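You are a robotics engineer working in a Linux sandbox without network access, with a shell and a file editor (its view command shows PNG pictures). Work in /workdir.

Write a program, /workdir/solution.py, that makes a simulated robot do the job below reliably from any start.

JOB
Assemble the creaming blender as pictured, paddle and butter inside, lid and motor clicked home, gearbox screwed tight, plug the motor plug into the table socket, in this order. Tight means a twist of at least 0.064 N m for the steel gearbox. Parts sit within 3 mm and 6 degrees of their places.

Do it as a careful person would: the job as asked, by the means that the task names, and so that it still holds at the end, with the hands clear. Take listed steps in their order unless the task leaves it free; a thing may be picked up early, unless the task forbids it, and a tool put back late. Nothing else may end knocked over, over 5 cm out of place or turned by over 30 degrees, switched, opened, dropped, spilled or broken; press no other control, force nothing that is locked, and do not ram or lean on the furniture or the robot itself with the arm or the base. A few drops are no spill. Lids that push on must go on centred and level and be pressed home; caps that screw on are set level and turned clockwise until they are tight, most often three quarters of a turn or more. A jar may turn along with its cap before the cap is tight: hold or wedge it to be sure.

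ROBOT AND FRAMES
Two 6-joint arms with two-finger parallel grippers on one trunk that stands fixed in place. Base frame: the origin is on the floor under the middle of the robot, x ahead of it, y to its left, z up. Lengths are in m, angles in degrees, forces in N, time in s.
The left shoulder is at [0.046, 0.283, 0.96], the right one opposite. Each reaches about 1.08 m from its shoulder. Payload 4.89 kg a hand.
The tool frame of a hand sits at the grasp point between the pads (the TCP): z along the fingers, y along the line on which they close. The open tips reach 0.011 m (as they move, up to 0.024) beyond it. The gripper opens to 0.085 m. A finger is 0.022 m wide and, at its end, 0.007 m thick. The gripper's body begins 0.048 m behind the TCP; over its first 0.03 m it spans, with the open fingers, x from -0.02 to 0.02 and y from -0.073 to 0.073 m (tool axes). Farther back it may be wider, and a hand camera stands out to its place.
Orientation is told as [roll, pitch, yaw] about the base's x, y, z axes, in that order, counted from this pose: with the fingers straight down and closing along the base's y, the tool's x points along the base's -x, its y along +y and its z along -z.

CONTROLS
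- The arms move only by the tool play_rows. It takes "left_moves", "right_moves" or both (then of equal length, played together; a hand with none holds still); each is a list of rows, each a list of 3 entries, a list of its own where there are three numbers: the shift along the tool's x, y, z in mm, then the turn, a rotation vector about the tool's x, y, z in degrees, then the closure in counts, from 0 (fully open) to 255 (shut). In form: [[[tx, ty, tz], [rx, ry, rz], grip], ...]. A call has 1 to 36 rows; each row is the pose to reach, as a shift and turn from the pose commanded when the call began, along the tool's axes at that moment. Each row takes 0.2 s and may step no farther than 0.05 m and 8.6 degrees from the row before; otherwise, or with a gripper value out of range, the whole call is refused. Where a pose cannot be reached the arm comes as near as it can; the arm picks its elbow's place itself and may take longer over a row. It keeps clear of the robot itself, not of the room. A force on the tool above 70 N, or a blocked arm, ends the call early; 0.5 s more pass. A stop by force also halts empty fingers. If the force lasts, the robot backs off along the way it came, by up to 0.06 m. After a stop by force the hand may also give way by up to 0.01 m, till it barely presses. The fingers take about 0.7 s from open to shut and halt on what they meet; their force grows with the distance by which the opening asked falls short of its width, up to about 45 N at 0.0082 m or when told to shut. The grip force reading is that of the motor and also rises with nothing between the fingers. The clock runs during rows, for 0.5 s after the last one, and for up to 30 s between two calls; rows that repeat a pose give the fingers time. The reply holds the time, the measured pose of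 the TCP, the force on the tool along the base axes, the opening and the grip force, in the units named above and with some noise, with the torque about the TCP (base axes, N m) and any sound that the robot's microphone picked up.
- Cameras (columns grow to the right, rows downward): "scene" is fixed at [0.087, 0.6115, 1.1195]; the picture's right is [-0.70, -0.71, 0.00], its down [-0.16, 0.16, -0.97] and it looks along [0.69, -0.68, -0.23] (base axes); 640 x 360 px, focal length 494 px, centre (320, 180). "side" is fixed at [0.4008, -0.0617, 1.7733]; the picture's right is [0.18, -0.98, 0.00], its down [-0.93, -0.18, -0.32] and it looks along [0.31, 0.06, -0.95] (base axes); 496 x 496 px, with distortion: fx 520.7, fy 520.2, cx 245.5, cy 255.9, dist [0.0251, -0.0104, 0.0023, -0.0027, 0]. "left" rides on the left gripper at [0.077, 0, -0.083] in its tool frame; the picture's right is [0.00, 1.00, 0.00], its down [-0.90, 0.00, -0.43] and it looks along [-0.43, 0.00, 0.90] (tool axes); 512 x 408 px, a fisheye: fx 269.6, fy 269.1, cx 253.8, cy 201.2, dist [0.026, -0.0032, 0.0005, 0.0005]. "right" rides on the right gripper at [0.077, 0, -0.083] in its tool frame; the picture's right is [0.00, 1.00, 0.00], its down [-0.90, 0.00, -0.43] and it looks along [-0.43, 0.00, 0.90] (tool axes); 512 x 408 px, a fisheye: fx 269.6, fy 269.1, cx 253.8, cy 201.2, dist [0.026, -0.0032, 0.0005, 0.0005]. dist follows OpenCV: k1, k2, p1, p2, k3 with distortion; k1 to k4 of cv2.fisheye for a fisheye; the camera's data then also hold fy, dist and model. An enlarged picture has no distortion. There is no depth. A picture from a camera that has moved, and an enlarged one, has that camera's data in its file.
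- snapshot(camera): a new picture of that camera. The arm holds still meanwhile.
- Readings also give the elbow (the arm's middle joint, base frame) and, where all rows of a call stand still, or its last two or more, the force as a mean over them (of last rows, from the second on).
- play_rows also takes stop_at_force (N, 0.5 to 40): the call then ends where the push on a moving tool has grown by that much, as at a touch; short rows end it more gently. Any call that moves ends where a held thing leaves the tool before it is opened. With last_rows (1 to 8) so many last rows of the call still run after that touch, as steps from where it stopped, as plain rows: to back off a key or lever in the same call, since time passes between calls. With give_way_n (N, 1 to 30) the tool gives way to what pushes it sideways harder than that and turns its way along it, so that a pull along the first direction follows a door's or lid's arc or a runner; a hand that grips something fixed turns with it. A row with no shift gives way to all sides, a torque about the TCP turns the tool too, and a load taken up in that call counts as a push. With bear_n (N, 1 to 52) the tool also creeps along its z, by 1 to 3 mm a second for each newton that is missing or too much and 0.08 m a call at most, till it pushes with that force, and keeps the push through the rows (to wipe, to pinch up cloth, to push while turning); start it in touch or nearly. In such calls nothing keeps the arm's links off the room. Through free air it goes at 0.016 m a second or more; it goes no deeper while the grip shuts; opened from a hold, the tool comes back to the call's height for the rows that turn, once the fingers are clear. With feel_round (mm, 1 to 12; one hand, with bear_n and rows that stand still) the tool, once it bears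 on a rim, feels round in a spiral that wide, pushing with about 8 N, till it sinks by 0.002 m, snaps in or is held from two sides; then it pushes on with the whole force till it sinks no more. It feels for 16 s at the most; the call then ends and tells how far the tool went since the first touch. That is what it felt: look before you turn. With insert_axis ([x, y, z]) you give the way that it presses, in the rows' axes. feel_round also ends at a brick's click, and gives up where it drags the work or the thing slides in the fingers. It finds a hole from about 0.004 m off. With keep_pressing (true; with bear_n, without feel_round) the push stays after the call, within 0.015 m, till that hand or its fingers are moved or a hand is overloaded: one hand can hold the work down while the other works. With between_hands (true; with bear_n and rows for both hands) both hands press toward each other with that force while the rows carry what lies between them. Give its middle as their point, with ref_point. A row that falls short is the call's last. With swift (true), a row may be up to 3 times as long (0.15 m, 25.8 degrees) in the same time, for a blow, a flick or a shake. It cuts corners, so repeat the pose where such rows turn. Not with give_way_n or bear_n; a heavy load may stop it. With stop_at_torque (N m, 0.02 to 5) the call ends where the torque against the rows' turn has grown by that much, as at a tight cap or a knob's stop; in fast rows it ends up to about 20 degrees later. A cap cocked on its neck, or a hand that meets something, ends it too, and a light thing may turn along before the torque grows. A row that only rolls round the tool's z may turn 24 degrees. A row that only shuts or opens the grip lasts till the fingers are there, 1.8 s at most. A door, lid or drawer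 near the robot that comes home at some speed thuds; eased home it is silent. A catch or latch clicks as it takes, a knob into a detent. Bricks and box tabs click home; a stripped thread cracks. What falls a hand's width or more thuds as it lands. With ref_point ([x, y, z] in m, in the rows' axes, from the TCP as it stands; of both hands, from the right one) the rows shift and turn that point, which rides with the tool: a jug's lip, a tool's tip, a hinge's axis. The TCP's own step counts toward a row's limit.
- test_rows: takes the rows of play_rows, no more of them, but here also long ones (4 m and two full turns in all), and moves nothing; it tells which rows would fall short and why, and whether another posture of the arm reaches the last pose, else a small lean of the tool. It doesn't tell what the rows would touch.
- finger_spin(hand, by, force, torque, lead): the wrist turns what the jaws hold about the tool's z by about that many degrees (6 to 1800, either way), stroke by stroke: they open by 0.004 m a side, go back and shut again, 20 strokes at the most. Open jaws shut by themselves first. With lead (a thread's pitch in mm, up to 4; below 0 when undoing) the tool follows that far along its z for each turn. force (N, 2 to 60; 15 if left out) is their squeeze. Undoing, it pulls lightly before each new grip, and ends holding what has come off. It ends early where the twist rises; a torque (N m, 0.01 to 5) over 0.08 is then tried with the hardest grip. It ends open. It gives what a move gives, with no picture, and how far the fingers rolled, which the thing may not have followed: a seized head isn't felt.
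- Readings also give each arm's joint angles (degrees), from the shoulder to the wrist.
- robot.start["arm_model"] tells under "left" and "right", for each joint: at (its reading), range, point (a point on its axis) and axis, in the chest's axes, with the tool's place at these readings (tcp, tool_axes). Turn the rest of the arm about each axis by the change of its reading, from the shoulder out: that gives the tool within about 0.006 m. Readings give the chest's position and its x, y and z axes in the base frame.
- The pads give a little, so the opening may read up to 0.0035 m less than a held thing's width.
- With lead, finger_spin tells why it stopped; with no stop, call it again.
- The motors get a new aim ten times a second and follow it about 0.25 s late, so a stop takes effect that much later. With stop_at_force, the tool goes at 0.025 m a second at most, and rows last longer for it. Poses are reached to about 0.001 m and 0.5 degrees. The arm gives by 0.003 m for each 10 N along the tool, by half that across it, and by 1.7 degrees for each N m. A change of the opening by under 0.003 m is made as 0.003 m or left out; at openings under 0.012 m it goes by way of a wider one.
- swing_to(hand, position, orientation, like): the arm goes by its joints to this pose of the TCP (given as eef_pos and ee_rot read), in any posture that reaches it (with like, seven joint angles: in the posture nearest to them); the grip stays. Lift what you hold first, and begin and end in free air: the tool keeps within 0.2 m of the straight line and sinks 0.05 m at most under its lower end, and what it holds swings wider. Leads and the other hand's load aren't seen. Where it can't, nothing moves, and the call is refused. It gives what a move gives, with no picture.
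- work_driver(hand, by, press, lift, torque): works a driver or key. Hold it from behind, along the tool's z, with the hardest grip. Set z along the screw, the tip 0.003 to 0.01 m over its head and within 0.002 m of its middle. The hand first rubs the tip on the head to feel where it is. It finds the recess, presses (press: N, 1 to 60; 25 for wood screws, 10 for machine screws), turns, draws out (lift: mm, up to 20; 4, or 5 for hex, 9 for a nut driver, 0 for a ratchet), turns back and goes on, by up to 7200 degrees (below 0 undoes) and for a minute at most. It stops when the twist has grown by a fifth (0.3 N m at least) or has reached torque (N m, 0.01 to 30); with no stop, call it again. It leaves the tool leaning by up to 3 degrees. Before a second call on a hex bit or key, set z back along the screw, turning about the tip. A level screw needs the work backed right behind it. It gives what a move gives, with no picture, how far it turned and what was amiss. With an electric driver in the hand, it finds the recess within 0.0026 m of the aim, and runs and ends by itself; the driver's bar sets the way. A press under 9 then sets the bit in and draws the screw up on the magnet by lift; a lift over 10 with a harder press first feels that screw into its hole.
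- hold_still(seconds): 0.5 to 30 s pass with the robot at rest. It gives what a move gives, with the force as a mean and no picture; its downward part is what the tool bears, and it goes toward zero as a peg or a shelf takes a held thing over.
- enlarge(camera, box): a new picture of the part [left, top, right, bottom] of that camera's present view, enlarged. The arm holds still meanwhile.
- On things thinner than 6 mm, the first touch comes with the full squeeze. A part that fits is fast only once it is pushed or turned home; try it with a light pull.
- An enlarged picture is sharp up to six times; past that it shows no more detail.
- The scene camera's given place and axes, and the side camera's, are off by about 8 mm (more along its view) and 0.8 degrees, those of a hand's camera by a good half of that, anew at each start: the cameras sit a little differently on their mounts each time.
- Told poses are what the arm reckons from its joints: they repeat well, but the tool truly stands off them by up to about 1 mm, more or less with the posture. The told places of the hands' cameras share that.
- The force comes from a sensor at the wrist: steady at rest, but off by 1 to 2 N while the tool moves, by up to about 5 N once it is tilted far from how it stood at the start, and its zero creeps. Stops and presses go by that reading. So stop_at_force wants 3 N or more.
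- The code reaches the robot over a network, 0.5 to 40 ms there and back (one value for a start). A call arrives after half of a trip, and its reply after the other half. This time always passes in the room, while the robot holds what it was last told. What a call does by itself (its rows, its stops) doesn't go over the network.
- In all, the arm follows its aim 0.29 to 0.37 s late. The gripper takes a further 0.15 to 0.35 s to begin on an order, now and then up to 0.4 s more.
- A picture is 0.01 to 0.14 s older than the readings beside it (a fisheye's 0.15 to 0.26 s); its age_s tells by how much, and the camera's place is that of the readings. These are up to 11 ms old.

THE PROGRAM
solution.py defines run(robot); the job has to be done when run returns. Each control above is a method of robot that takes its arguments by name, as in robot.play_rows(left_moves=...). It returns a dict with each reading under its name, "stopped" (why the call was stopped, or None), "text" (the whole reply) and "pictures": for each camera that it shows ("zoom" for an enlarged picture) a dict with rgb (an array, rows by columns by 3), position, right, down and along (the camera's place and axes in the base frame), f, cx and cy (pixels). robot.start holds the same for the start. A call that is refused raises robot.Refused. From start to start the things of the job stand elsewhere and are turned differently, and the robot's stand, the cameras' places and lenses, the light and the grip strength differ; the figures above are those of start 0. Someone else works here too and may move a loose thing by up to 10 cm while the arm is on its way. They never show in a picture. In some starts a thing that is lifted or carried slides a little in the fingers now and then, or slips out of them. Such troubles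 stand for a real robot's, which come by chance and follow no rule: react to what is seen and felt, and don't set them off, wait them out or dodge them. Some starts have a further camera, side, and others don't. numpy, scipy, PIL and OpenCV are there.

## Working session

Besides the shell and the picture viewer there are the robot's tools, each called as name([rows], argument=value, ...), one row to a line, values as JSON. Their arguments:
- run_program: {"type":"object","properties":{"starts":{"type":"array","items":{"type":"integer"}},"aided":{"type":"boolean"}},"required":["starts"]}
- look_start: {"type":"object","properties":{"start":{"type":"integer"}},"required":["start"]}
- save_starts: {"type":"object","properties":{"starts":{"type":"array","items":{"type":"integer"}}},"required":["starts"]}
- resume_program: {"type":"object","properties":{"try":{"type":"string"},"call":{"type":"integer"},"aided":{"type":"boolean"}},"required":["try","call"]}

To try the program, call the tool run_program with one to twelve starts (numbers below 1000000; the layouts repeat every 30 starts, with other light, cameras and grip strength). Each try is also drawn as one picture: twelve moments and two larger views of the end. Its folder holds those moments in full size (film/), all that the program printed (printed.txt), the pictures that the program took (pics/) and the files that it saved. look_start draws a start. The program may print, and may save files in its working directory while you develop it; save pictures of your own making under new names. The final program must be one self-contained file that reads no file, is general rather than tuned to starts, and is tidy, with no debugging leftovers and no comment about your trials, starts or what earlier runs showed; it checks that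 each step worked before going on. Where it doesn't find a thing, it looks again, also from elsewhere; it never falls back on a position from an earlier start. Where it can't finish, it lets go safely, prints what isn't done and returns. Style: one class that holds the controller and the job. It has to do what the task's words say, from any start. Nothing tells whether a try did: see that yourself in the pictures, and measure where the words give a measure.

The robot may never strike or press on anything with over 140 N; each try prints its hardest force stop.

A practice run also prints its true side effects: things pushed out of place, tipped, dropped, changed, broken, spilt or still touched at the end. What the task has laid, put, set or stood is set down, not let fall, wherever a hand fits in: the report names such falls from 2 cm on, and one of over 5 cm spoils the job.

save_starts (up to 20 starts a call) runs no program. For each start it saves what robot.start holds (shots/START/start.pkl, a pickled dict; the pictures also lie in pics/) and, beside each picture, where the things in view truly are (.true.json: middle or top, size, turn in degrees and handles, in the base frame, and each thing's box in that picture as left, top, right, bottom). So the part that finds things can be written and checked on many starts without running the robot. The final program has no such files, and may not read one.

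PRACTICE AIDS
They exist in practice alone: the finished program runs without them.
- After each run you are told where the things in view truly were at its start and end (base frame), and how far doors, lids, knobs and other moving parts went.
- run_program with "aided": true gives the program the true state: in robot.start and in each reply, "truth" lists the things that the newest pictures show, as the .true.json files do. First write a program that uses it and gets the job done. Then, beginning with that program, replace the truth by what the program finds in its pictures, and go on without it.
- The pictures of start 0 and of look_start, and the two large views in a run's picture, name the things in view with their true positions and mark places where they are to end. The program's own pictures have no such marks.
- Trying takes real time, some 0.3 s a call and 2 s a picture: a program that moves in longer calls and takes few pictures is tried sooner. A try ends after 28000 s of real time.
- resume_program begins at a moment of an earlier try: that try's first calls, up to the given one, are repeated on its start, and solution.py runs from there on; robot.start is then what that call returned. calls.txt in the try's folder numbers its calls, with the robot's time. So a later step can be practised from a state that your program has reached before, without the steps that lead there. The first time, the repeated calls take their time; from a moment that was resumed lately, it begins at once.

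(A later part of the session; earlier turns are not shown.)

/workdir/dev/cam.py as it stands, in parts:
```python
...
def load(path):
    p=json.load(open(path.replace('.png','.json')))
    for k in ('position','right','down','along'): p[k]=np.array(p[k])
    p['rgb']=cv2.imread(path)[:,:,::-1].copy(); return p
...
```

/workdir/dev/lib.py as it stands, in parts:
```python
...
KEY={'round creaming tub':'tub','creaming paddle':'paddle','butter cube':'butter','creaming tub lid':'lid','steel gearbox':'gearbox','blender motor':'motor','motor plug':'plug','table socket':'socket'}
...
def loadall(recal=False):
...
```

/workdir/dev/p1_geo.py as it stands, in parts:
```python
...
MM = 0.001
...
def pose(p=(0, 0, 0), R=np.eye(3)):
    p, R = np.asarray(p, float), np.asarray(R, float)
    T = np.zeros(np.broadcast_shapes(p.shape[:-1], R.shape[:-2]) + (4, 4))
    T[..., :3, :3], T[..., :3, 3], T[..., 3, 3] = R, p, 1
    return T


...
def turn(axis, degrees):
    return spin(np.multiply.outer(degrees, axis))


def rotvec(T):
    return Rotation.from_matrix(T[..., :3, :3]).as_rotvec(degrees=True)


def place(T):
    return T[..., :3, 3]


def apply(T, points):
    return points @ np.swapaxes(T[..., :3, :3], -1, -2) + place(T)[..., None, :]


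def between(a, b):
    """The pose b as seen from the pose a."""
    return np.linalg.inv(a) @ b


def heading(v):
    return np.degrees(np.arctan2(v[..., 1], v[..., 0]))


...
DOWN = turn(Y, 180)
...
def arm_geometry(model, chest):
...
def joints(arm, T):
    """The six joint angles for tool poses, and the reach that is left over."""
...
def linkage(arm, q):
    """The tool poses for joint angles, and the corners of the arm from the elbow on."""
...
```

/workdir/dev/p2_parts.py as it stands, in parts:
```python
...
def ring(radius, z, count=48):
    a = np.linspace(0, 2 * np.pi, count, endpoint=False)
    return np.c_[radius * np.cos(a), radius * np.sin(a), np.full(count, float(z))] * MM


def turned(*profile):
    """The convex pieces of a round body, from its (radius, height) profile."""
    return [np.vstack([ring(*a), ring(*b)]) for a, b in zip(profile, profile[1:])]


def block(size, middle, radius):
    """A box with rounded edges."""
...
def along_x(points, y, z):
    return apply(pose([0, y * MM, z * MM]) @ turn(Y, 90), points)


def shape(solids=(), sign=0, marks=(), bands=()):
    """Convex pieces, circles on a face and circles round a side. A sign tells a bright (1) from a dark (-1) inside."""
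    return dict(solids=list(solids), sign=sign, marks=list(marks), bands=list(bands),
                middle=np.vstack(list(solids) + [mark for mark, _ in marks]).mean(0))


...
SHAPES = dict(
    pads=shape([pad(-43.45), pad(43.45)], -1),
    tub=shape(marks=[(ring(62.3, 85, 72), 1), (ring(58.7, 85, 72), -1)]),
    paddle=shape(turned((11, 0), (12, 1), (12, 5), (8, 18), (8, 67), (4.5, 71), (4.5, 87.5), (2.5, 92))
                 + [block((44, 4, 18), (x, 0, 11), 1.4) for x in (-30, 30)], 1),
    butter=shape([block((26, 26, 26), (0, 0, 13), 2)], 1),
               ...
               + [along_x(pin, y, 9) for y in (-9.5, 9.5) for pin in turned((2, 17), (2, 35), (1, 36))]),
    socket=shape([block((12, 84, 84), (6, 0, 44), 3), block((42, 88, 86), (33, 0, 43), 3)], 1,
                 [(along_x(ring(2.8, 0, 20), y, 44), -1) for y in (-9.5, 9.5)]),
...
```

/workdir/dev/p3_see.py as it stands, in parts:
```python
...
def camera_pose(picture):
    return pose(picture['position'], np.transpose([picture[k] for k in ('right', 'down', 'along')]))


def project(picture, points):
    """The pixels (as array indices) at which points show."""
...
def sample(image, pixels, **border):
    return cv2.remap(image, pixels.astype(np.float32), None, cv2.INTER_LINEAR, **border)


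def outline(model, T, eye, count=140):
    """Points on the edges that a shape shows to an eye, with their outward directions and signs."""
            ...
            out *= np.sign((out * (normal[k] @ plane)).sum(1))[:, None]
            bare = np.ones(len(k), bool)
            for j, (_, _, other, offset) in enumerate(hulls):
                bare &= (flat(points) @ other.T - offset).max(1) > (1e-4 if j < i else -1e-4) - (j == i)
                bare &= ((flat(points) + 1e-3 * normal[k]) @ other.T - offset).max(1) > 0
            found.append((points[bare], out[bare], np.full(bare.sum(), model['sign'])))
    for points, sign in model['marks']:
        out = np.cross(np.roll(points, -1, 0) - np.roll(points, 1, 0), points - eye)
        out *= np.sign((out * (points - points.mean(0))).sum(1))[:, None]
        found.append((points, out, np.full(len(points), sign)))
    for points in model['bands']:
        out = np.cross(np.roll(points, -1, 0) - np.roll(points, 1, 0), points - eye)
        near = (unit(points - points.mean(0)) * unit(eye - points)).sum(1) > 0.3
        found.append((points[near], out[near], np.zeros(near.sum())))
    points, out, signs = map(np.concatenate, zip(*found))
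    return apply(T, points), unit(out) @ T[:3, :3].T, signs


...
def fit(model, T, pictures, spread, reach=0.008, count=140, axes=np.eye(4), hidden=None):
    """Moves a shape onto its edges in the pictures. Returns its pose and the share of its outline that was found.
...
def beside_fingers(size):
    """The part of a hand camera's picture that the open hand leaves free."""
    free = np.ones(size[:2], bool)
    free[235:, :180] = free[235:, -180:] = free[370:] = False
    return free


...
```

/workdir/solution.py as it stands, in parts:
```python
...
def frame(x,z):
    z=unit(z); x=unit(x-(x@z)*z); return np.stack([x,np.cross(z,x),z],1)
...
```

View /tmp/a.png

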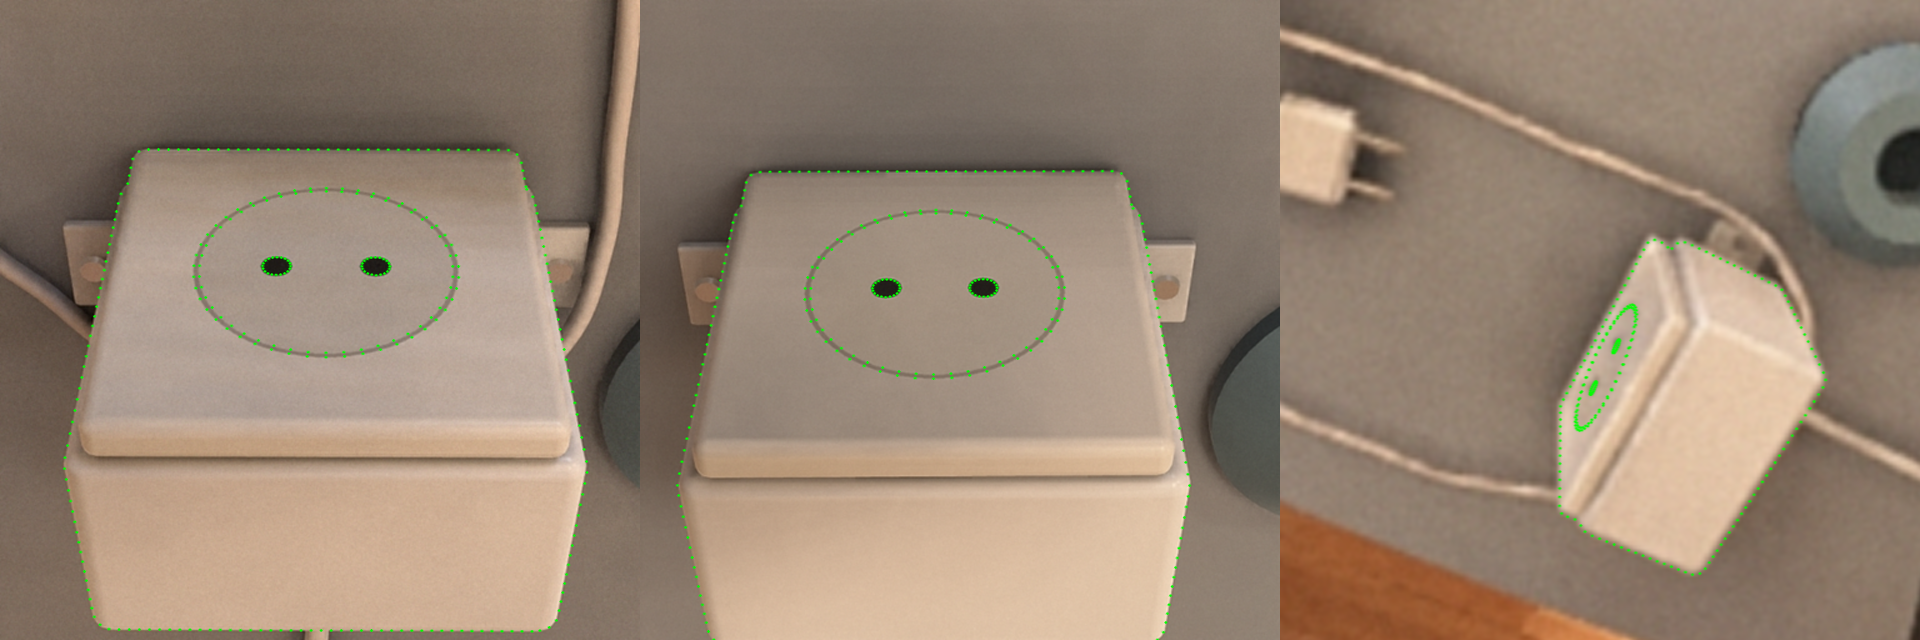

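```bash
cd /workdir/dev; python3 - <<'E'
s=open('p2_parts.py').read()
i=s.index('    socket=shape(')
s=s[:i]+'''    socket=shape([block((9.4, 84, 84), (4.7, 0, 44), 3), block((51, 92.4, 86), (35.5, 0, 43), 4.5)], 1,
                 [(along_x(ring(2.7, 0, 20), y, 44)[::-1], -1) for y in (-9.5, 9.5)]
                 + [(along_x(ring(r, 0, 36), 0, 44)[::-1], sign) for r, sign in ((24.2, 1), (25.3, -1))]),
    holder=shape(turned((45, 0), (45, 6), (30, 20)), marks=[(ring(30, 20), 0)]),
)

# The ways a part rests on the table: its pose there, the height at which its outline is sharpest, its symmetry.
RESTS = dict(
    tub=[(pose(), 85, 0)], lid=[(pose(), 10, 0)], gearbox=[(pose(), 46, 0)], holder=[(pose(), 10, 0)],
    butter=[(pose([0, 0, 4 * MM]), 25, 90)], paddle=[(pose(), 10, 180)], plug=[(pose(), 10, 360)],
    socket=[(pose(), 85, 360)],
    motor=[(pose([-94 * MM, 0, 29 * MM]) @ turn(Y, 92), 25, 360), (pose([0, 0, 4 * MM]), 165, 0)],
)
'''
open('p2_parts.py','w').write(s)
s=open('p3_see.py').read()
s=s.replace('''        out *= np.sign((out * (points - points.mean(0))).sum(1))[:, None]
        found.append((points, out, np.full(len(points), sign)))
''','''        if (out * (points - points.mean(0))).sum() < 0:
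            found.append((points, -out, np.full(len(points), sign)))
''')
s+='''

GRID = 2 * MM
FIELD = np.stack(np.meshgrid(np.arange(0.46, 1.16, GRID), np.arange(-0.44, 0.56, GRID), indexing='ij'), -1)


def level(pictures, height):
    """The table's field from above, sharp at one height: the median of the pictures' balanced log colours."""
    points = np.dstack([FIELD, np.full(FIELD.shape[:2], height)])
    views = []
    for picture in pictures:
        if 'tones' not in picture:
            tones = np.log(picture['rgb'].astype(np.float32) + 4)
            tones[~beside_fingers(tones.shape)] = np.nan
            picture['tones'] = tones - np.nanmedian(sample(tones, project(picture, points[110:250, 130:360]),
                                                           borderValue=[np.nan] * 3), (0, 1))
        views.append(sample(picture['tones'], project(picture, points), borderValue=[np.nan] * 3))
    views = np.sort(views, 0)
    count = np.isfinite(views).sum(0, keepdims=True)
    return np.take_along_axis(views, np.vstack([(count - 1) // 2, count // 2]) % len(views), 0).mean(0)


def grain(image):
    """For each cell, how clearly an edge runs through it and which way, as a doubled angle."""
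    slope = cv2.Sobel(image, cv2.CV_32F, 0, 1) / 8 + 1j * cv2.Sobel(image, cv2.CV_32F, 1, 0) / 8
    doubled = np.nan_to_num(slope.mean(2) ** 2 + 4 * ((slope - slope.mean(2, keepdims=True)) ** 2).mean(2))
    doubled /= np.abs(doubled) + 0.04 ** 2
    return [cv2.GaussianBlur(part.astype(np.float32), (0, 0), 0.8) for part in (doubled.real, doubled.imag)]


def likely_places(model, rest, symmetry, edge_map, allowed, count):
    """The best (score, x, y, yaw) matches of a shape's outline from above."""
    points, out, _ = outline(model, rest, np.array([0, 0, 0.8]), 200)
    half = int(np.abs(points[:, :2]).max() * 1.5 / GRID) + 2
    yaws = np.arange(0, symmetry, 150 / half) if symmetry else [0]
    best, best_yaw = np.full(FIELD.shape[:2], -1.0), np.zeros(FIELD.shape[:2])
    for yaw in yaws:
        stamp = np.zeros((2 * half + 1, 2 * half + 1), complex)
        cells = np.round(apply(turn(Z, yaw), points)[:, :2] / GRID).astype(int) + half
        np.add.at(stamp, tuple(cells.T), np.exp(2j * np.radians(heading(out) + yaw)) / len(points))
        score = sum(cv2.filter2D(a, -1, b, borderType=cv2.BORDER_CONSTANT)
                    for a, b in zip(edge_map, (stamp.real, stamp.imag)))
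        best_yaw[score > best] = yaw
        best = np.maximum(best, score)
    best[~allowed] = -1
    found = []
    for _ in range(count):
        cell = np.unravel_index(best.argmax(), best.shape)
        found.append((best[cell], *FIELD[cell], best_yaw[cell]))
        best[np.linalg.norm(FIELD - FIELD[cell], axis=2) < 0.02] = -1
    return found
'''
open('p3_see.py','w').write(s)
E
cat > t7.py <<'E'
from lib import *
D=loadall()
for s,d in D.items():
    t0=time.time(); L={h:level(d['survey'],0.74+h*MM) for h in(10,25,46,85,165)}; G={h:grain(l) for h,l in L.items()}; print(s,'levels %.1f'%(time.time()-t0))
    for k,rests in RESTS.items():
        tr=[t for t in d['start']['truth'] if KEY.get(t['name'],t['name'].split()[-1])==k]
        for rest,h,sym in rests:
            t0=time.time(); C=likely_places(SHAPES[k],rest,sym,G[h],np.ones(FIELD.shape[:2],bool),4); t1=time.time(); out=''
            for sc,x,y,yaw in C:
                T,q=fit(SHAPES[k],pose([x,y,0.74])@turn(Z,yaw)@rest,d['survey'],(4,4,2,0,0,8*(sym>0)),count=60)
                c=apply(T,SHAPES[k]['middle'][None])[0]; e=min([np.linalg.norm(c[:2]-t['centre'][:2]) for t in tr]+[9])
                out+=' %s%.2f/%.2f'%('*' if e<0.022 else ' ',sc,q)
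            print('  %-8s'%k,out,'  %.1f %.1f'%(t1-t0,time.time()-t1))
    if s==50: cv2.imwrite('/tmp/a.png',np.vstack([np.hstack([np.nan_to_num(np.clip(128*np.exp(L[h]),0,255)).astype(np.uint8)[::-1,::-1,::-1] for h in (10,25,46,85)]),np.hstack([np.dstack([np.clip(255*np.hypot(*G[h]),0,255).astype(np.uint8)[::-1,::-1]]*3) for h in (10,25,46,85)])]))
E
python3 t7.py
```

```text
30 levels 1.1
  tub       *0.82/0.64  0.27/0.10  0.25/0.12  0.24/0.11   0.0 0.9
  lid       *0.44/0.53  0.30/0.18  0.23/0.18  0.23/0.18   0.0 1.1
  gearbox   *0.64/0.57  0.43/0.34  0.37/0.21  0.36/0.32   0.0 1.5
  holder     0.53/0.50  0.30/0.19  0.29/0.17  0.29/0.24   0.0 0.7
  butter    *0.76/0.64 *0.72/0.64  0.57/0.07  0.41/0.45   0.1 0.4
  paddle     0.53/0.15  0.53/0.14  0.53/0.24  0.52/0.19   0.7 1.0
  plug      *0.57/0.73  0.33/0.34  0.32/0.24  0.31/0.24   1.0 0.8
  socket    *0.69/0.47  0.55/0.47  0.36/0.06  0.35/0.07   1.8 0.9
  motor     *0.43/0.69 *0.34/0.33  0.33/0.15  0.33/0.28   2.0 1.3
  motor      0.37/0.17  0.32/0.17  0.31/0.09  0.30/0.11   0.0 1.2
32 levels 0.9
  tub       *0.77/0.58  0.26/0.08  0.20/0.11  0.19/0.06   0.0 0.9
  lid       *0.50/0.47  0.35/0.18  0.24/0.16  0.24/0.17   0.0 1.1
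  gearbox   *0.59/0.54  0.39/0.20  0.31/0.30  0.29/0.18   0.0 1.6
  holder    *0.48/0.46  0.31/0.21  0.28/0.23  0.28/0.25   0.0 0.8
  butter    *0.77/0.56 *0.75/0.52  0.60/0.03  0.49/0.18   0.1 0.5
  paddle     0.58/0.08  0.55/0.07  0.54/0.05  0.54/0.12   0.7 1.0
  plug      *0.55/0.52  0.30/0.24  0.29/0.29  0.29/0.22   1.0 0.8
  socket    *0.71/0.44  0.60/0.33  0.37/0.15  0.35/0.11   1.8 0.8
  motor     *0.55/0.65 *0.40/0.40 *0.34/0.29  0.32/0.24   2.0 1.4
  motor      0.40/0.14  0.36/0.07  0.36/0.09  0.35/0.15   0.0 1.2
34 levels 1.0
  tub       *0.75/0.66  0.27/0.13  0.23/0.07  0.23/0.11   0.0 1.0
  lid       *0.44/0.49  0.28/0.18  0.22/0.13  0.19/0.12   0.0 1.1
  gearbox   *0.63/0.44  0.44/0.22  0.41/0.34  0.35/0.27   0.0 1.5
  holder    *0.32/0.46  0.31/0.20  0.29/0.23  0.29/0.26   0.0 0.7
  butter    *0.81/0.71 *0.73/0.58  0.47/0.32  0.39/0.19   0.1 0.4
  paddle     0.55/0.10  0.55/0.10  0.55/0.12  0.55/0.11   0.7 1.0
  plug      *0.53/0.61  0.33/0.23  0.32/0.13  0.30/0.21   1.0 0.8
  socket    *0.66/0.45  0.50/0.43  0.40/0.08  0.40/0.08   1.8 0.8
  motor      0.30/0.10  0.29/0.10  0.29/0.15  0.29/0.13   2.0 1.3
  motor     *0.37/0.72  0.34/0.15  0.33/0.07  0.32/0.18   0.0 1.3
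50 levels 0.9
  tub       *0.71/0.58  0.29/0.12  0.28/0.12  0.24/0.08   0.0 1.0
  lid       *0.47/0.47  0.31/0.20 *0.22/0.16  0.22/0.18   0.0 1.0
  gearbox   *0.57/0.49  0.44/0.34  0.40/0.21  0.38/0.23   0.0 1.3
  holder     0.34/0.43  0.32/0.22  0.30/0.17  0.29/0.23   0.0 0.7
  butter    *0.78/0.54 *0.73/0.54  0.51/0.06  0.46/0.25   0.1 0.4
  paddle     0.55/0.12  0.55/0.09  0.55/0.11  0.55/0.11   0.7 1.0
  plug      *0.55/0.61  0.33/0.29  0.30/0.32  0.30/0.24   1.0 0.8
  socket    *0.71/0.44  0.56/0.44  0.36/0.08  0.36/0.07   1.8 0.8
  motor     *0.47/0.66 *0.38/0.36  0.32/0.11  0.29/0.16   1.9 1.3
  motor      0.43/0.07  0.35/0.14  0.34/0.10  0.33/0.11   0.0 1.2
51 levels 0.9
  tub       *0.73/0.57  0.31/0.13  0.25/0.12  0.23/0.12   0.0 0.9
  lid       *0.42/0.54  0.33/0.19  0.27/0.16  0.26/0.21   0.0 1.1
  gearbox   *0.61/0.64  0.45/0.26  0.37/0.33  0.36/0.24   0.0 1.5
  holder     0.45/0.51  0.39/0.20  0.30/0.29  0.29/0.27   0.0 0.8
  butter    *0.81/0.58 *0.77/0.64  0.57/0.09  0.40/0.17   0.1 0.4
  paddle     0.59/0.24  0.57/0.19  0.57/0.23  0.55/0.25   0.7 1.0
  plug       0.38/0.30  0.36/0.51  0.36/0.27  0.35/0.34   1.0 0.8
  socket    *0.68/0.46  0.54/0.45  0.47/0.11  0.44/0.06   1.8 0.8
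  motor     *0.51/0.75  0.38/0.29 *0.38/0.39  0.31/0.24   2.1 1.5
  motor      0.38/0.11  0.35/0.09  0.34/0.22  0.34/0.18   0.0 1.3
53 levels 0.8
  tub       *0.70/0.56  0.26/0.10  0.22/0.12  0.21/0.07   0.0 0.9
  lid        0.38/0.18 *0.36/0.48  0.23/0.17  0.21/0.17   0.0 1.1
  gearbox   *0.59/0.57  0.42/0.32  0.40/0.21  0.34/0.23   0.0 1.4
  holder     0.41/0.48  0.30/0.25  0.29/0.25  0.27/0.19   0.0 0.8
  butter    *0.79/0.60 *0.76/0.62  0.59/0.06  0.42/0.21   0.1 0.5
  paddle     0.57/0.11  0.57/0.12  0.56/0.12  0.56/0.11   0.7 1.0
  plug      *0.60/0.67  0.30/0.13  0.29/0.22  0.29/0.27   1.0 0.7
  socket    *0.69/0.40  0.54/0.45  0.42/0.05  0.40/0.04   1.9 0.8
  motor     *0.37/0.53 *0.36/0.41 *0.33/0.30  0.31/0.14   2.1 1.4
  motor      0.44/0.18  0.34/0.17  0.33/0.12  0.33/0.13   0.0 1.2
```

View /tmp/a.png

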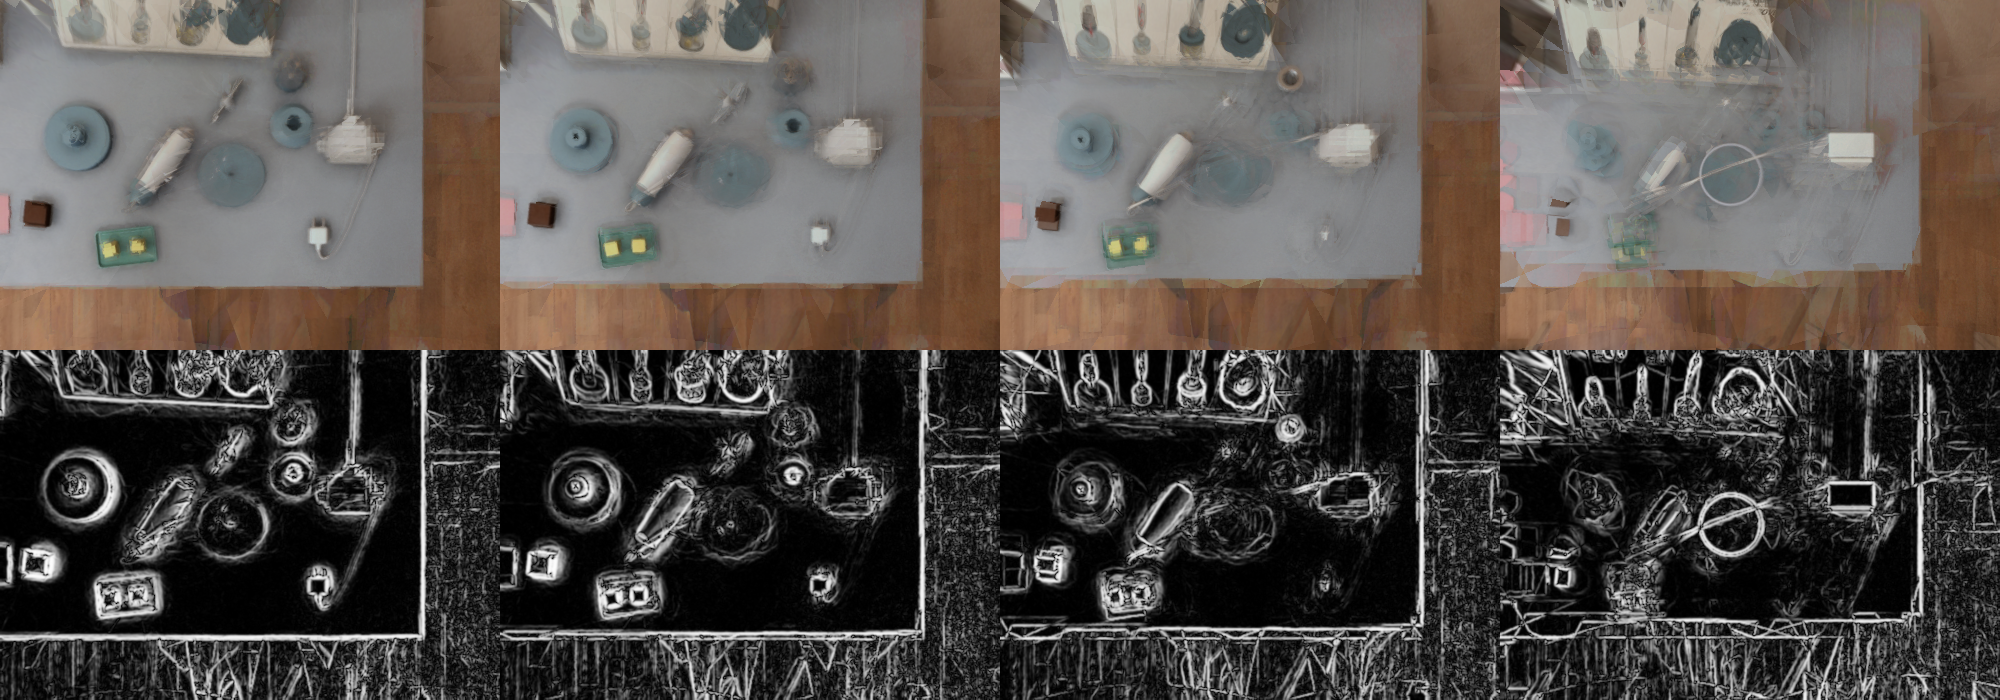

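```bash
cd /workdir/dev; python3 - <<'E'
import pickle,numpy as np
P=[]
for s in range(30):
    d=pickle.load(open(f'/workdir/shots/{s}/start.pkl','rb')); P.append(d['left_eef_pos']+d['right_eef_pos']+d['left_ee_rot']+d['right_ee_rot']+list(d['chest position'])+list(np.ravel(d['chest axes'])))
np.set_printoptions(suppress=True,precision=3,linewidth=200); print(np.min(P,0)); print(np.max(P,0)); print(d.keys()); print(d['arm_model']['left']['range'])
print({k:v for k,v in d['pictures']['left'].items() if k!='rgb'})
d=pickle.load(open('/workdir/runs/010_start30/data.pkl','rb')); t,a,z=d['close'][0]
for p in(a,z): print({k:v for k,v in p.items() if k not in('rgb','pose')})
E
grep -h -o "stopped[^\n]*\|heard[^\n]*" ../runs/00*/printed.txt | cut -c1-200 | sort | uniq -c | sort -rn | head -12; head -5 ../runs/009_start0/calls.txt | cut -c1-200
```

```text
[ 0.495  0.155  1.047  0.496 -0.325  1.039 -0.1   -0.1   -0.1   -0.1   -0.1   -0.1   -0.    -0.     0.96   1.     0.     0.     0.     1.     0.     0.     0.     1.   ]
[ 0.69   0.406  1.143  0.678 -0.092  1.146  0.     0.1    0.1    0.1    0.1    0.     0.     0.     0.96   1.     0.     0.     0.     1.     0.     0.     0.     1.   ]
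dict_keys(['stopped', 'text', 'clock', 'left_eef_pos', 'left_ee_rot', 'left_force', 'left_wrist_torque', 'left_width', 'left_grip_force', 'left_joint angles', 'left_elbow', 'right_eef_pos', 'right_ee_rot', 'right_force', 'right_wrist_torque', 'right_width', 'right_grip_force', 'right_joint angles', 'right_elbow', 'chest position', 'chest axes', 'pictures', 'arm_model'])
[[-170.0, 170.0], [-95.0, 112.0], [0.0, 0.0], [2.0, 164.0], [-66.0, 273.0], [-170.0, 170.0], [-175.0, 175.0]]
{'position': array([0.547, 0.292, 1.171]), 'right': array([-0.   ,  1.   ,  0.001]), 'down': array([ 0.903, -0.   ,  0.43 ]), 'along': array([ 0.43 ,  0.001, -0.903]), 'f': 269.6, 'cx': 253.8, 'cy': 201.2, 'fy': 269.1, 'dist': array([ 0.026, -0.003,  0.001,  0.001]), 'model': 'fisheye', 'age_s': 0.229}
{'position': array([0.59 , 0.251, 0.942]), 'right': array([0.305, 0.952, 0.003]), 'down': array([ 0.86 , -0.277,  0.428]), 'along': array([ 0.409, -0.129, -0.904]), 'f': 269.6, 'cx': 253.8, 'cy': 201.2, 'fy': 269.1, 'dist': array([ 0.026, -0.003,  0.001,  0.001]), 'model': 'fisheye', 'age_s': 0.219, 'hand': 'left'}
{'position': array([0.59 , 0.251, 0.942]), 'right': array([0.305, 0.952, 0.003]), 'down': array([ 0.86 , -0.277,  0.429]), 'along': array([ 0.409, -0.129, -0.903]), 'f': 1910.0, 'cx': 261.6, 'cy': 355.0, 'age_s': 0.226, 'hand': 'left'}
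     15 stopped i
      2 stopped: the twist at the wrist rose to the torque asked for']
      2 heard: s
      1 stopped': No
      1 stopped', 'text', 'take
      1 stopped', 'text', 'clock', 'left_eef_pos', 'left_ee_rot', 'left_force', 'left_wrist_torque', 'left_width', 'left_grip_force', 'left_joi
1 1.7 s play_rows
2 4.2 s play_rows
3 6.0 s play_rows
4 6.0 s enlarge
5 8.6 s play_rows
```

```bash
cd /workdir/dev; python3 - <<'E'
s=open('p2_parts.py').read()
i=s.index('# The ways a part rests')
s=s[:i]+'''# The ways a part rests on the table: its pose, the heights at which its outline is sharp, the turn to search.
RESTS = dict(
    tub=[(pose(), [85], 0)], lid=[(pose(), [10], 0)], gearbox=[(pose(), [46], 0)], holder=[(pose(), [10], 0)],
    butter=[(pose([0, 0, 4 * MM]), [25], 90)], paddle=[(pose(), [10, 65], 180)], plug=[(pose(), [10], 360)],
    socket=[(pose(), [85], 180)],
    motor=[(pose([-94 * MM, 0, 29 * MM]) @ turn(Y, 92), [25], 360), (pose([0, 0, 4 * MM]), [165], 0)],
)

# The height of each part's foot over the tub's when it is home.
SEATS = dict(tub=0, paddle=6 * MM, butter=6 * MM, lid=75 * MM, gearbox=89 * MM, motor=120 * MM)


def skin(solids, spacing=4 * MM):
    """Points spread over the surface of convex pieces."""
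    points = []
    for solid in solids:
        for a, b, c in solid[ConvexHull(solid, qhull_options='QJ').simplices]:
            n = int(np.linalg.norm([b - a, c - a, c - b], axis=1).max() / spacing * 1.5) + 2
            u, v = np.array(np.triu_indices(n)) / (n - 1)
            points.append(a + np.outer(u, b - c) + np.outer(v, c - a))
    points = np.vstack(points)
    return points[np.unique(np.round(points / spacing), axis=0, return_index=True)[1]]


SKINS = {kind: skin(SHAPES[kind]['solids']) for kind in RESTS if kind != 'tub'}
SKINS['tub'] = np.vstack([ring(r, z, 96) for z in range(5, 86, 4) for r in (59, 62)])


# ---------------------------------------------------------------- the hand

OPEN = 85 * MM


def tip(opening):
    """How far the fingertips reach beyond the grasp point."""
    return np.sqrt(0.0575 ** 2 - (opening / 2 - 0.0055) ** 2) - 0.033


def hand_balls(opening):
    """The hand as balls (x, y, z, radius) in the tool's frame."""
    y, z = opening / MM / 2, tip(opening) / MM
    chain = lambda a, b, count, xs, radius: [(x, side * v, w, radius) for v, w in np.linspace(a, b, count)
                                             for x in xs for side in (-1, 1)]
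    return MM * np.array(
        chain((y + 3.7, z - 4), (y + 3.7, z - 34), 5, (-7, 0, 7), 4)
        + chain((y + 5, z - 18), (y + 10, z - 44), 3, (-3, 3), 6)
        + chain((y + 22, z - 53), (56, -76), 3, (-6, 6), 8)
        + chain((y + 7, z - 47), (16, -72), 3, (-12, 0, 12), 7.5)
        + chain((12, -58), (28, -70), 2, (-10, 10), 10)
        + [(0, 0, z, 38) for z in (-108, -130, -155)] + [(0, 0, z, 45) for z in (-190, -242)]
        + [(-40, -12, -107, 19), (-40, 12, -107, 19), (82, 0, -97, 23), (55, 0, -115, 12)])


def grips(point, beyond, width, tilts, rise=True):
    """Tool poses that close along y on a part, the tips a little beyond a point, leaning by each of the tilts.

    With rise, the point is the lowest that a fingertip may come to.
    """
    tilts = np.array(tilts, float)
    angle = np.radians(tilts)
    lift = rise * (beyond * np.cos(angle) + 9 * np.abs(np.sin(angle)))
    return (pose((point + np.outer(lift, Z)) * MM) @ turn(Y, -tilts) @ DOWN
            @ pose([0, 0, beyond * MM - tip(width * MM)]))


ROUND = turn(Z, np.arange(0, 360, 10))
LEANS = np.arange(-40, 41, 10)

# For each part: the ways it looks the same, its grips, its width there, the opening to come with, the best tilt.
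HANDLING = dict(
    tub=(ROUND, grips((0, 60.5, 66), 12, 4, LEANS), 4, 30, 0),
    paddle=(ROUND, grips((0, 0, 46), 14, 16, LEANS), 16, 48, 0),
    butter=(ROUND[::9], np.vstack([grips((-5, 0, 18), 0, 26, [0]) @ turn(Z, a) for a in (0, 180)]), 26, 40, 0),
    lid=(ROUND, grips((0, 0, 17), 8, 42, LEANS), 42, 66, 0),
    gearbox=(ROUND, grips((0, 0, 18), 12, 52, LEANS), 52, 76, 0),
    motor=(ROUND, pose([0, 0, 80 * MM]) @ turn(Y, 90) @ grips((0, 0, 0), 14, 52, np.arange(-45, 1, 5), False) @ turn(Z, 180),
           52, 80, 0),
    plug=(pose()[None], grips((-2, 0, 3), 6, 36, [15, 20, 25, 30]), 36, 54, 0),
)
'''
s=s.replace("for x in (-30, 30)], 1),","for x in (-30, 30)], 1, [(ring(8, 67, 24), 0)]),")
open('p2_parts.py','w').write(s)
s=open('p3_see.py').read()
i=s.index('def likely_places')
s=s[:i]+'''def likely_places(model, rest, edge_maps, span, allowed, count):
    """The best (score, x, y, yaw) matches of a shape's outline from above, with an edge map for each height."""
    points, out, _ = outline(model, rest, np.array([0, 0, 0.8]), 200)
    layer = np.abs(points[:, 2:] / MM - list(edge_maps)).argmin(1)
    half = int(np.linalg.norm(points[:, :2], axis=1).max() / GRID) + 2
    best, best_yaw = np.full(allowed.shape, -1.0), np.zeros(allowed.shape)
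    for yaw in np.arange(-span / 2, span / 2 + 1, 100 / half):
        cells = np.round(apply(turn(Z, yaw), points)[:, :2] / GRID).astype(int) + half
        score = 0
        for k, edge_map in enumerate(edge_maps.values()):
            stamp = np.zeros((2 * half + 1, 2 * half + 1), complex)
            np.add.at(stamp, tuple(cells[layer == k].T), np.exp(2j * np.radians(heading(out[layer == k]) + yaw)))
            for a, b in zip(edge_map, (stamp.real, stamp.imag)):
                score += cv2.filter2D(a, -1, b, borderType=cv2.BORDER_CONSTANT) / (layer == k).sum() / len(edge_maps)
        best_yaw[score > best] = yaw
        best = np.maximum(best, score)
    best[~allowed] = -1
    found = []
    while len(found) < count and best.max() > 0:
        cell = np.unravel_index(best.argmax(), best.shape)
        found.append((best[cell], *FIELD[cell], best_yaw[cell]))
        best[np.linalg.norm(FIELD - FIELD[cell], axis=2) < 0.015] = -1
    return found


def cells(points):
    """The indices of the field's cells under points."""
    index = np.round((points[..., :2] - FIELD[0, 0]) / GRID).astype(int)
    return tuple(np.moveaxis(np.clip(index, 0, np.array(FIELD.shape[:2]) - 1), -1, 0))


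def disc(radius):
    return cv2.getStructuringElement(cv2.MORPH_ELLIPSE, (2 * int(radius / GRID) + 1,) * 2)


def table_top(tones):
    """From a level picture of the table: where it is bare, where it extends, and where large things stand on it."""
    with np.errstate(invalid='ignore'):
        bare = ((tones.std(2) < 0.06) & (np.abs(tones.mean(2) + 0.05) < 0.3)).astype(np.uint8)
    _, labels, stats, _ = cv2.connectedComponentsWithStats(cv2.morphologyEx(bare, cv2.MORPH_OPEN, disc(0.01)))
    wide = np.isin(labels, 1 + np.flatnonzero(stats[1:, cv2.CC_STAT_AREA] * GRID ** 2 > 0.01))
    extent = cv2.fillConvexPoly(np.zeros_like(bare), cv2.convexHull(np.argwhere(wide)[:, ::-1]), 1)
    covered = cv2.morphologyEx(1 - bare, cv2.MORPH_CLOSE, disc(0.006))
    _, labels, stats, _ = cv2.connectedComponentsWithStats(cv2.morphologyEx(covered, cv2.MORPH_OPEN, disc(0.03)) & extent)
    large = np.isin(labels, 1 + np.flatnonzero(stats[1:, cv2.CC_STAT_AREA] * GRID ** 2 > 0.02))
    return (bare & extent) > 0, extent > 0, large
'''
s=s.replace("        cells = np.round(apply(turn(Z, yaw)","        spots = np.round(apply(turn(Z, yaw)").replace("tuple(cells[layer == k].T)","tuple(spots[layer == k].T)")
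open('p3_see.py','w').write(s)
E
cat > p4_job.py <<'E'


# ---------------------------------------------------------------- the job

HANDS = dict(left=1, right=-1)

# Where the left hand looks at the table from (x, y, z, yaw, tilt). The right hand mirrors it.
SURVEY = [(0.70, 0.20, 1.05, 0, 25), (0.68, 0.27, 1.06, 0, 0), (0.78, 0.17, 1.06, 65, 0),
          (0.80, 0.24, 1.06, -60, 20), (0.82, 0.20, 1.06, -100, -10), (0.86, 0.22, 1.06, -160, 0)]


class Assembler:
    """Moves the two arms and does the job. A step that goes wrong raises RuntimeError and is tried again."""

    def __init__(self, robot):
        self.robot = robot
        self.reading = dict(robot.start)
        self.arms = {hand: arm_geometry(robot.start['arm_model'][hand], np.array(robot.start['chest position']))
                     for hand in HANDS}
        self.lenses = {hand: dict(robot.start['pictures'][hand]) for hand in HANDS}
        for hand, lens in self.lenses.items():
            lens['in_tool'] = between(self.tool(hand), camera_pose(lens))
        self.corrections = {}
        self.opening = dict.fromkeys(HANDS, OPEN)
        self.at = {}

    def call(self, control, **arguments):
        reply = getattr(self.robot, control)(**arguments)
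        self.reading.update(reply)
        return reply

    def tool(self, hand):
        angles = Rotation.from_euler('xyz', self.reading[hand + '_ee_rot'], degrees=True)
        return pose(self.reading[hand + '_eef_pos'], angles.as_matrix()) @ DOWN
E
cat > e8.py <<'E'
import pickle
def run(robot):
    c=Assembler(robot); out=[]
    for x,y,z,yaw,tilt in SURVEY:
        Q={h:(joints(c.arms[h],c.tool(h))[0],joints(c.arms[h],pose([x,s*y,z])@turn(Z,s*yaw)@turn(Y,-tilt)@DOWN)[0]) for h,s in HANDS.items()}
        n=1
        for h,(a,b) in Q.items():
            T=linkage(c.arms[h],np.linspace(a,b,50))[0]; D=between(T[:-1],T[1:]); n=max(n,int(np.ceil(49*max(np.linalg.norm(place(D),axis=1).max()/.04,np.linalg.norm(rotvec(D),axis=1).max()/7.8))))
        t=np.r_[np.linspace(0,1,n+1)[1:],1,1]
        for i in range(0,len(t),34):
            kw={}
            for h,(a,b) in Q.items():
                D=between(c.tool(h),linkage(c.arms[h],a+(b-a)*t[i:i+34,None])[0]); kw[h+'_moves']=[[p.tolist(),w.tolist(),0] for p,w in zip(place(D)*1e3,rotvec(D))]
            r=c.call('play_rows',**kw)
            if r['stopped']: print(r['stopped'])
        for h in HANDS: out.append(dict(c.call('snapshot',camera=h)['pictures'][h],hand=h,tool=c.tool(h)))
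    pickle.dump(dict(start=robot.start,survey=out),open('survey.pkl','wb'))
E
cat p1_geo.py p2_parts.py p3_see.py p4_job.py e8.py > ../solution.py; time python3 -c "
exec(open('../solution.py').read()); print({k:len(v) for k,v in SKINS.items()}, len(hand_balls(.05)))
import pickle; st=pickle.load(open('../shots/0/start.pkl','rb'))
class R: start=st
c=Assembler(R)
for h in HANDS: q=joints(c.arms[h],c.tool(h))[0]; print(q,st[h+'_joint angles'],np.abs(linkage(c.arms[h],q)[0]-c.tool(h)).max())
print(np.round(HANDLING['motor'][1][2],3))
"
```

```text
{'lid': 3246, 'gearbox': 1090, 'holder': 1409, 'butter': 218, 'paddle': 541, 'plug': 326, 'socket': 2845, 'motor': 2913, 'tub': 4032} 89
[ 5.97603661 10.02038327 79.11218523 89.13256851 90.          5.97603661] [6.0, 10.0, 0.0, 79.1, 89.1, 90.0, 6.0] 1.0986905829569663e-12
[  8.56107139   0.70626263 104.60794438 105.31420701  90.
   8.56107139] [8.6, 0.7, 0.0, 104.6, 105.3, 90.0, 8.6] 9.888746321353416e-13
[[-0.574 -0.    -0.819  0.006]
 [ 0.    -1.     0.     0.   ]
 [-0.819 -0.     0.574  0.076]
 [ 0.     0.     0.     1.   ]]
real	0m1.101s
user	0m1.044s
sys	0m0.088s
```

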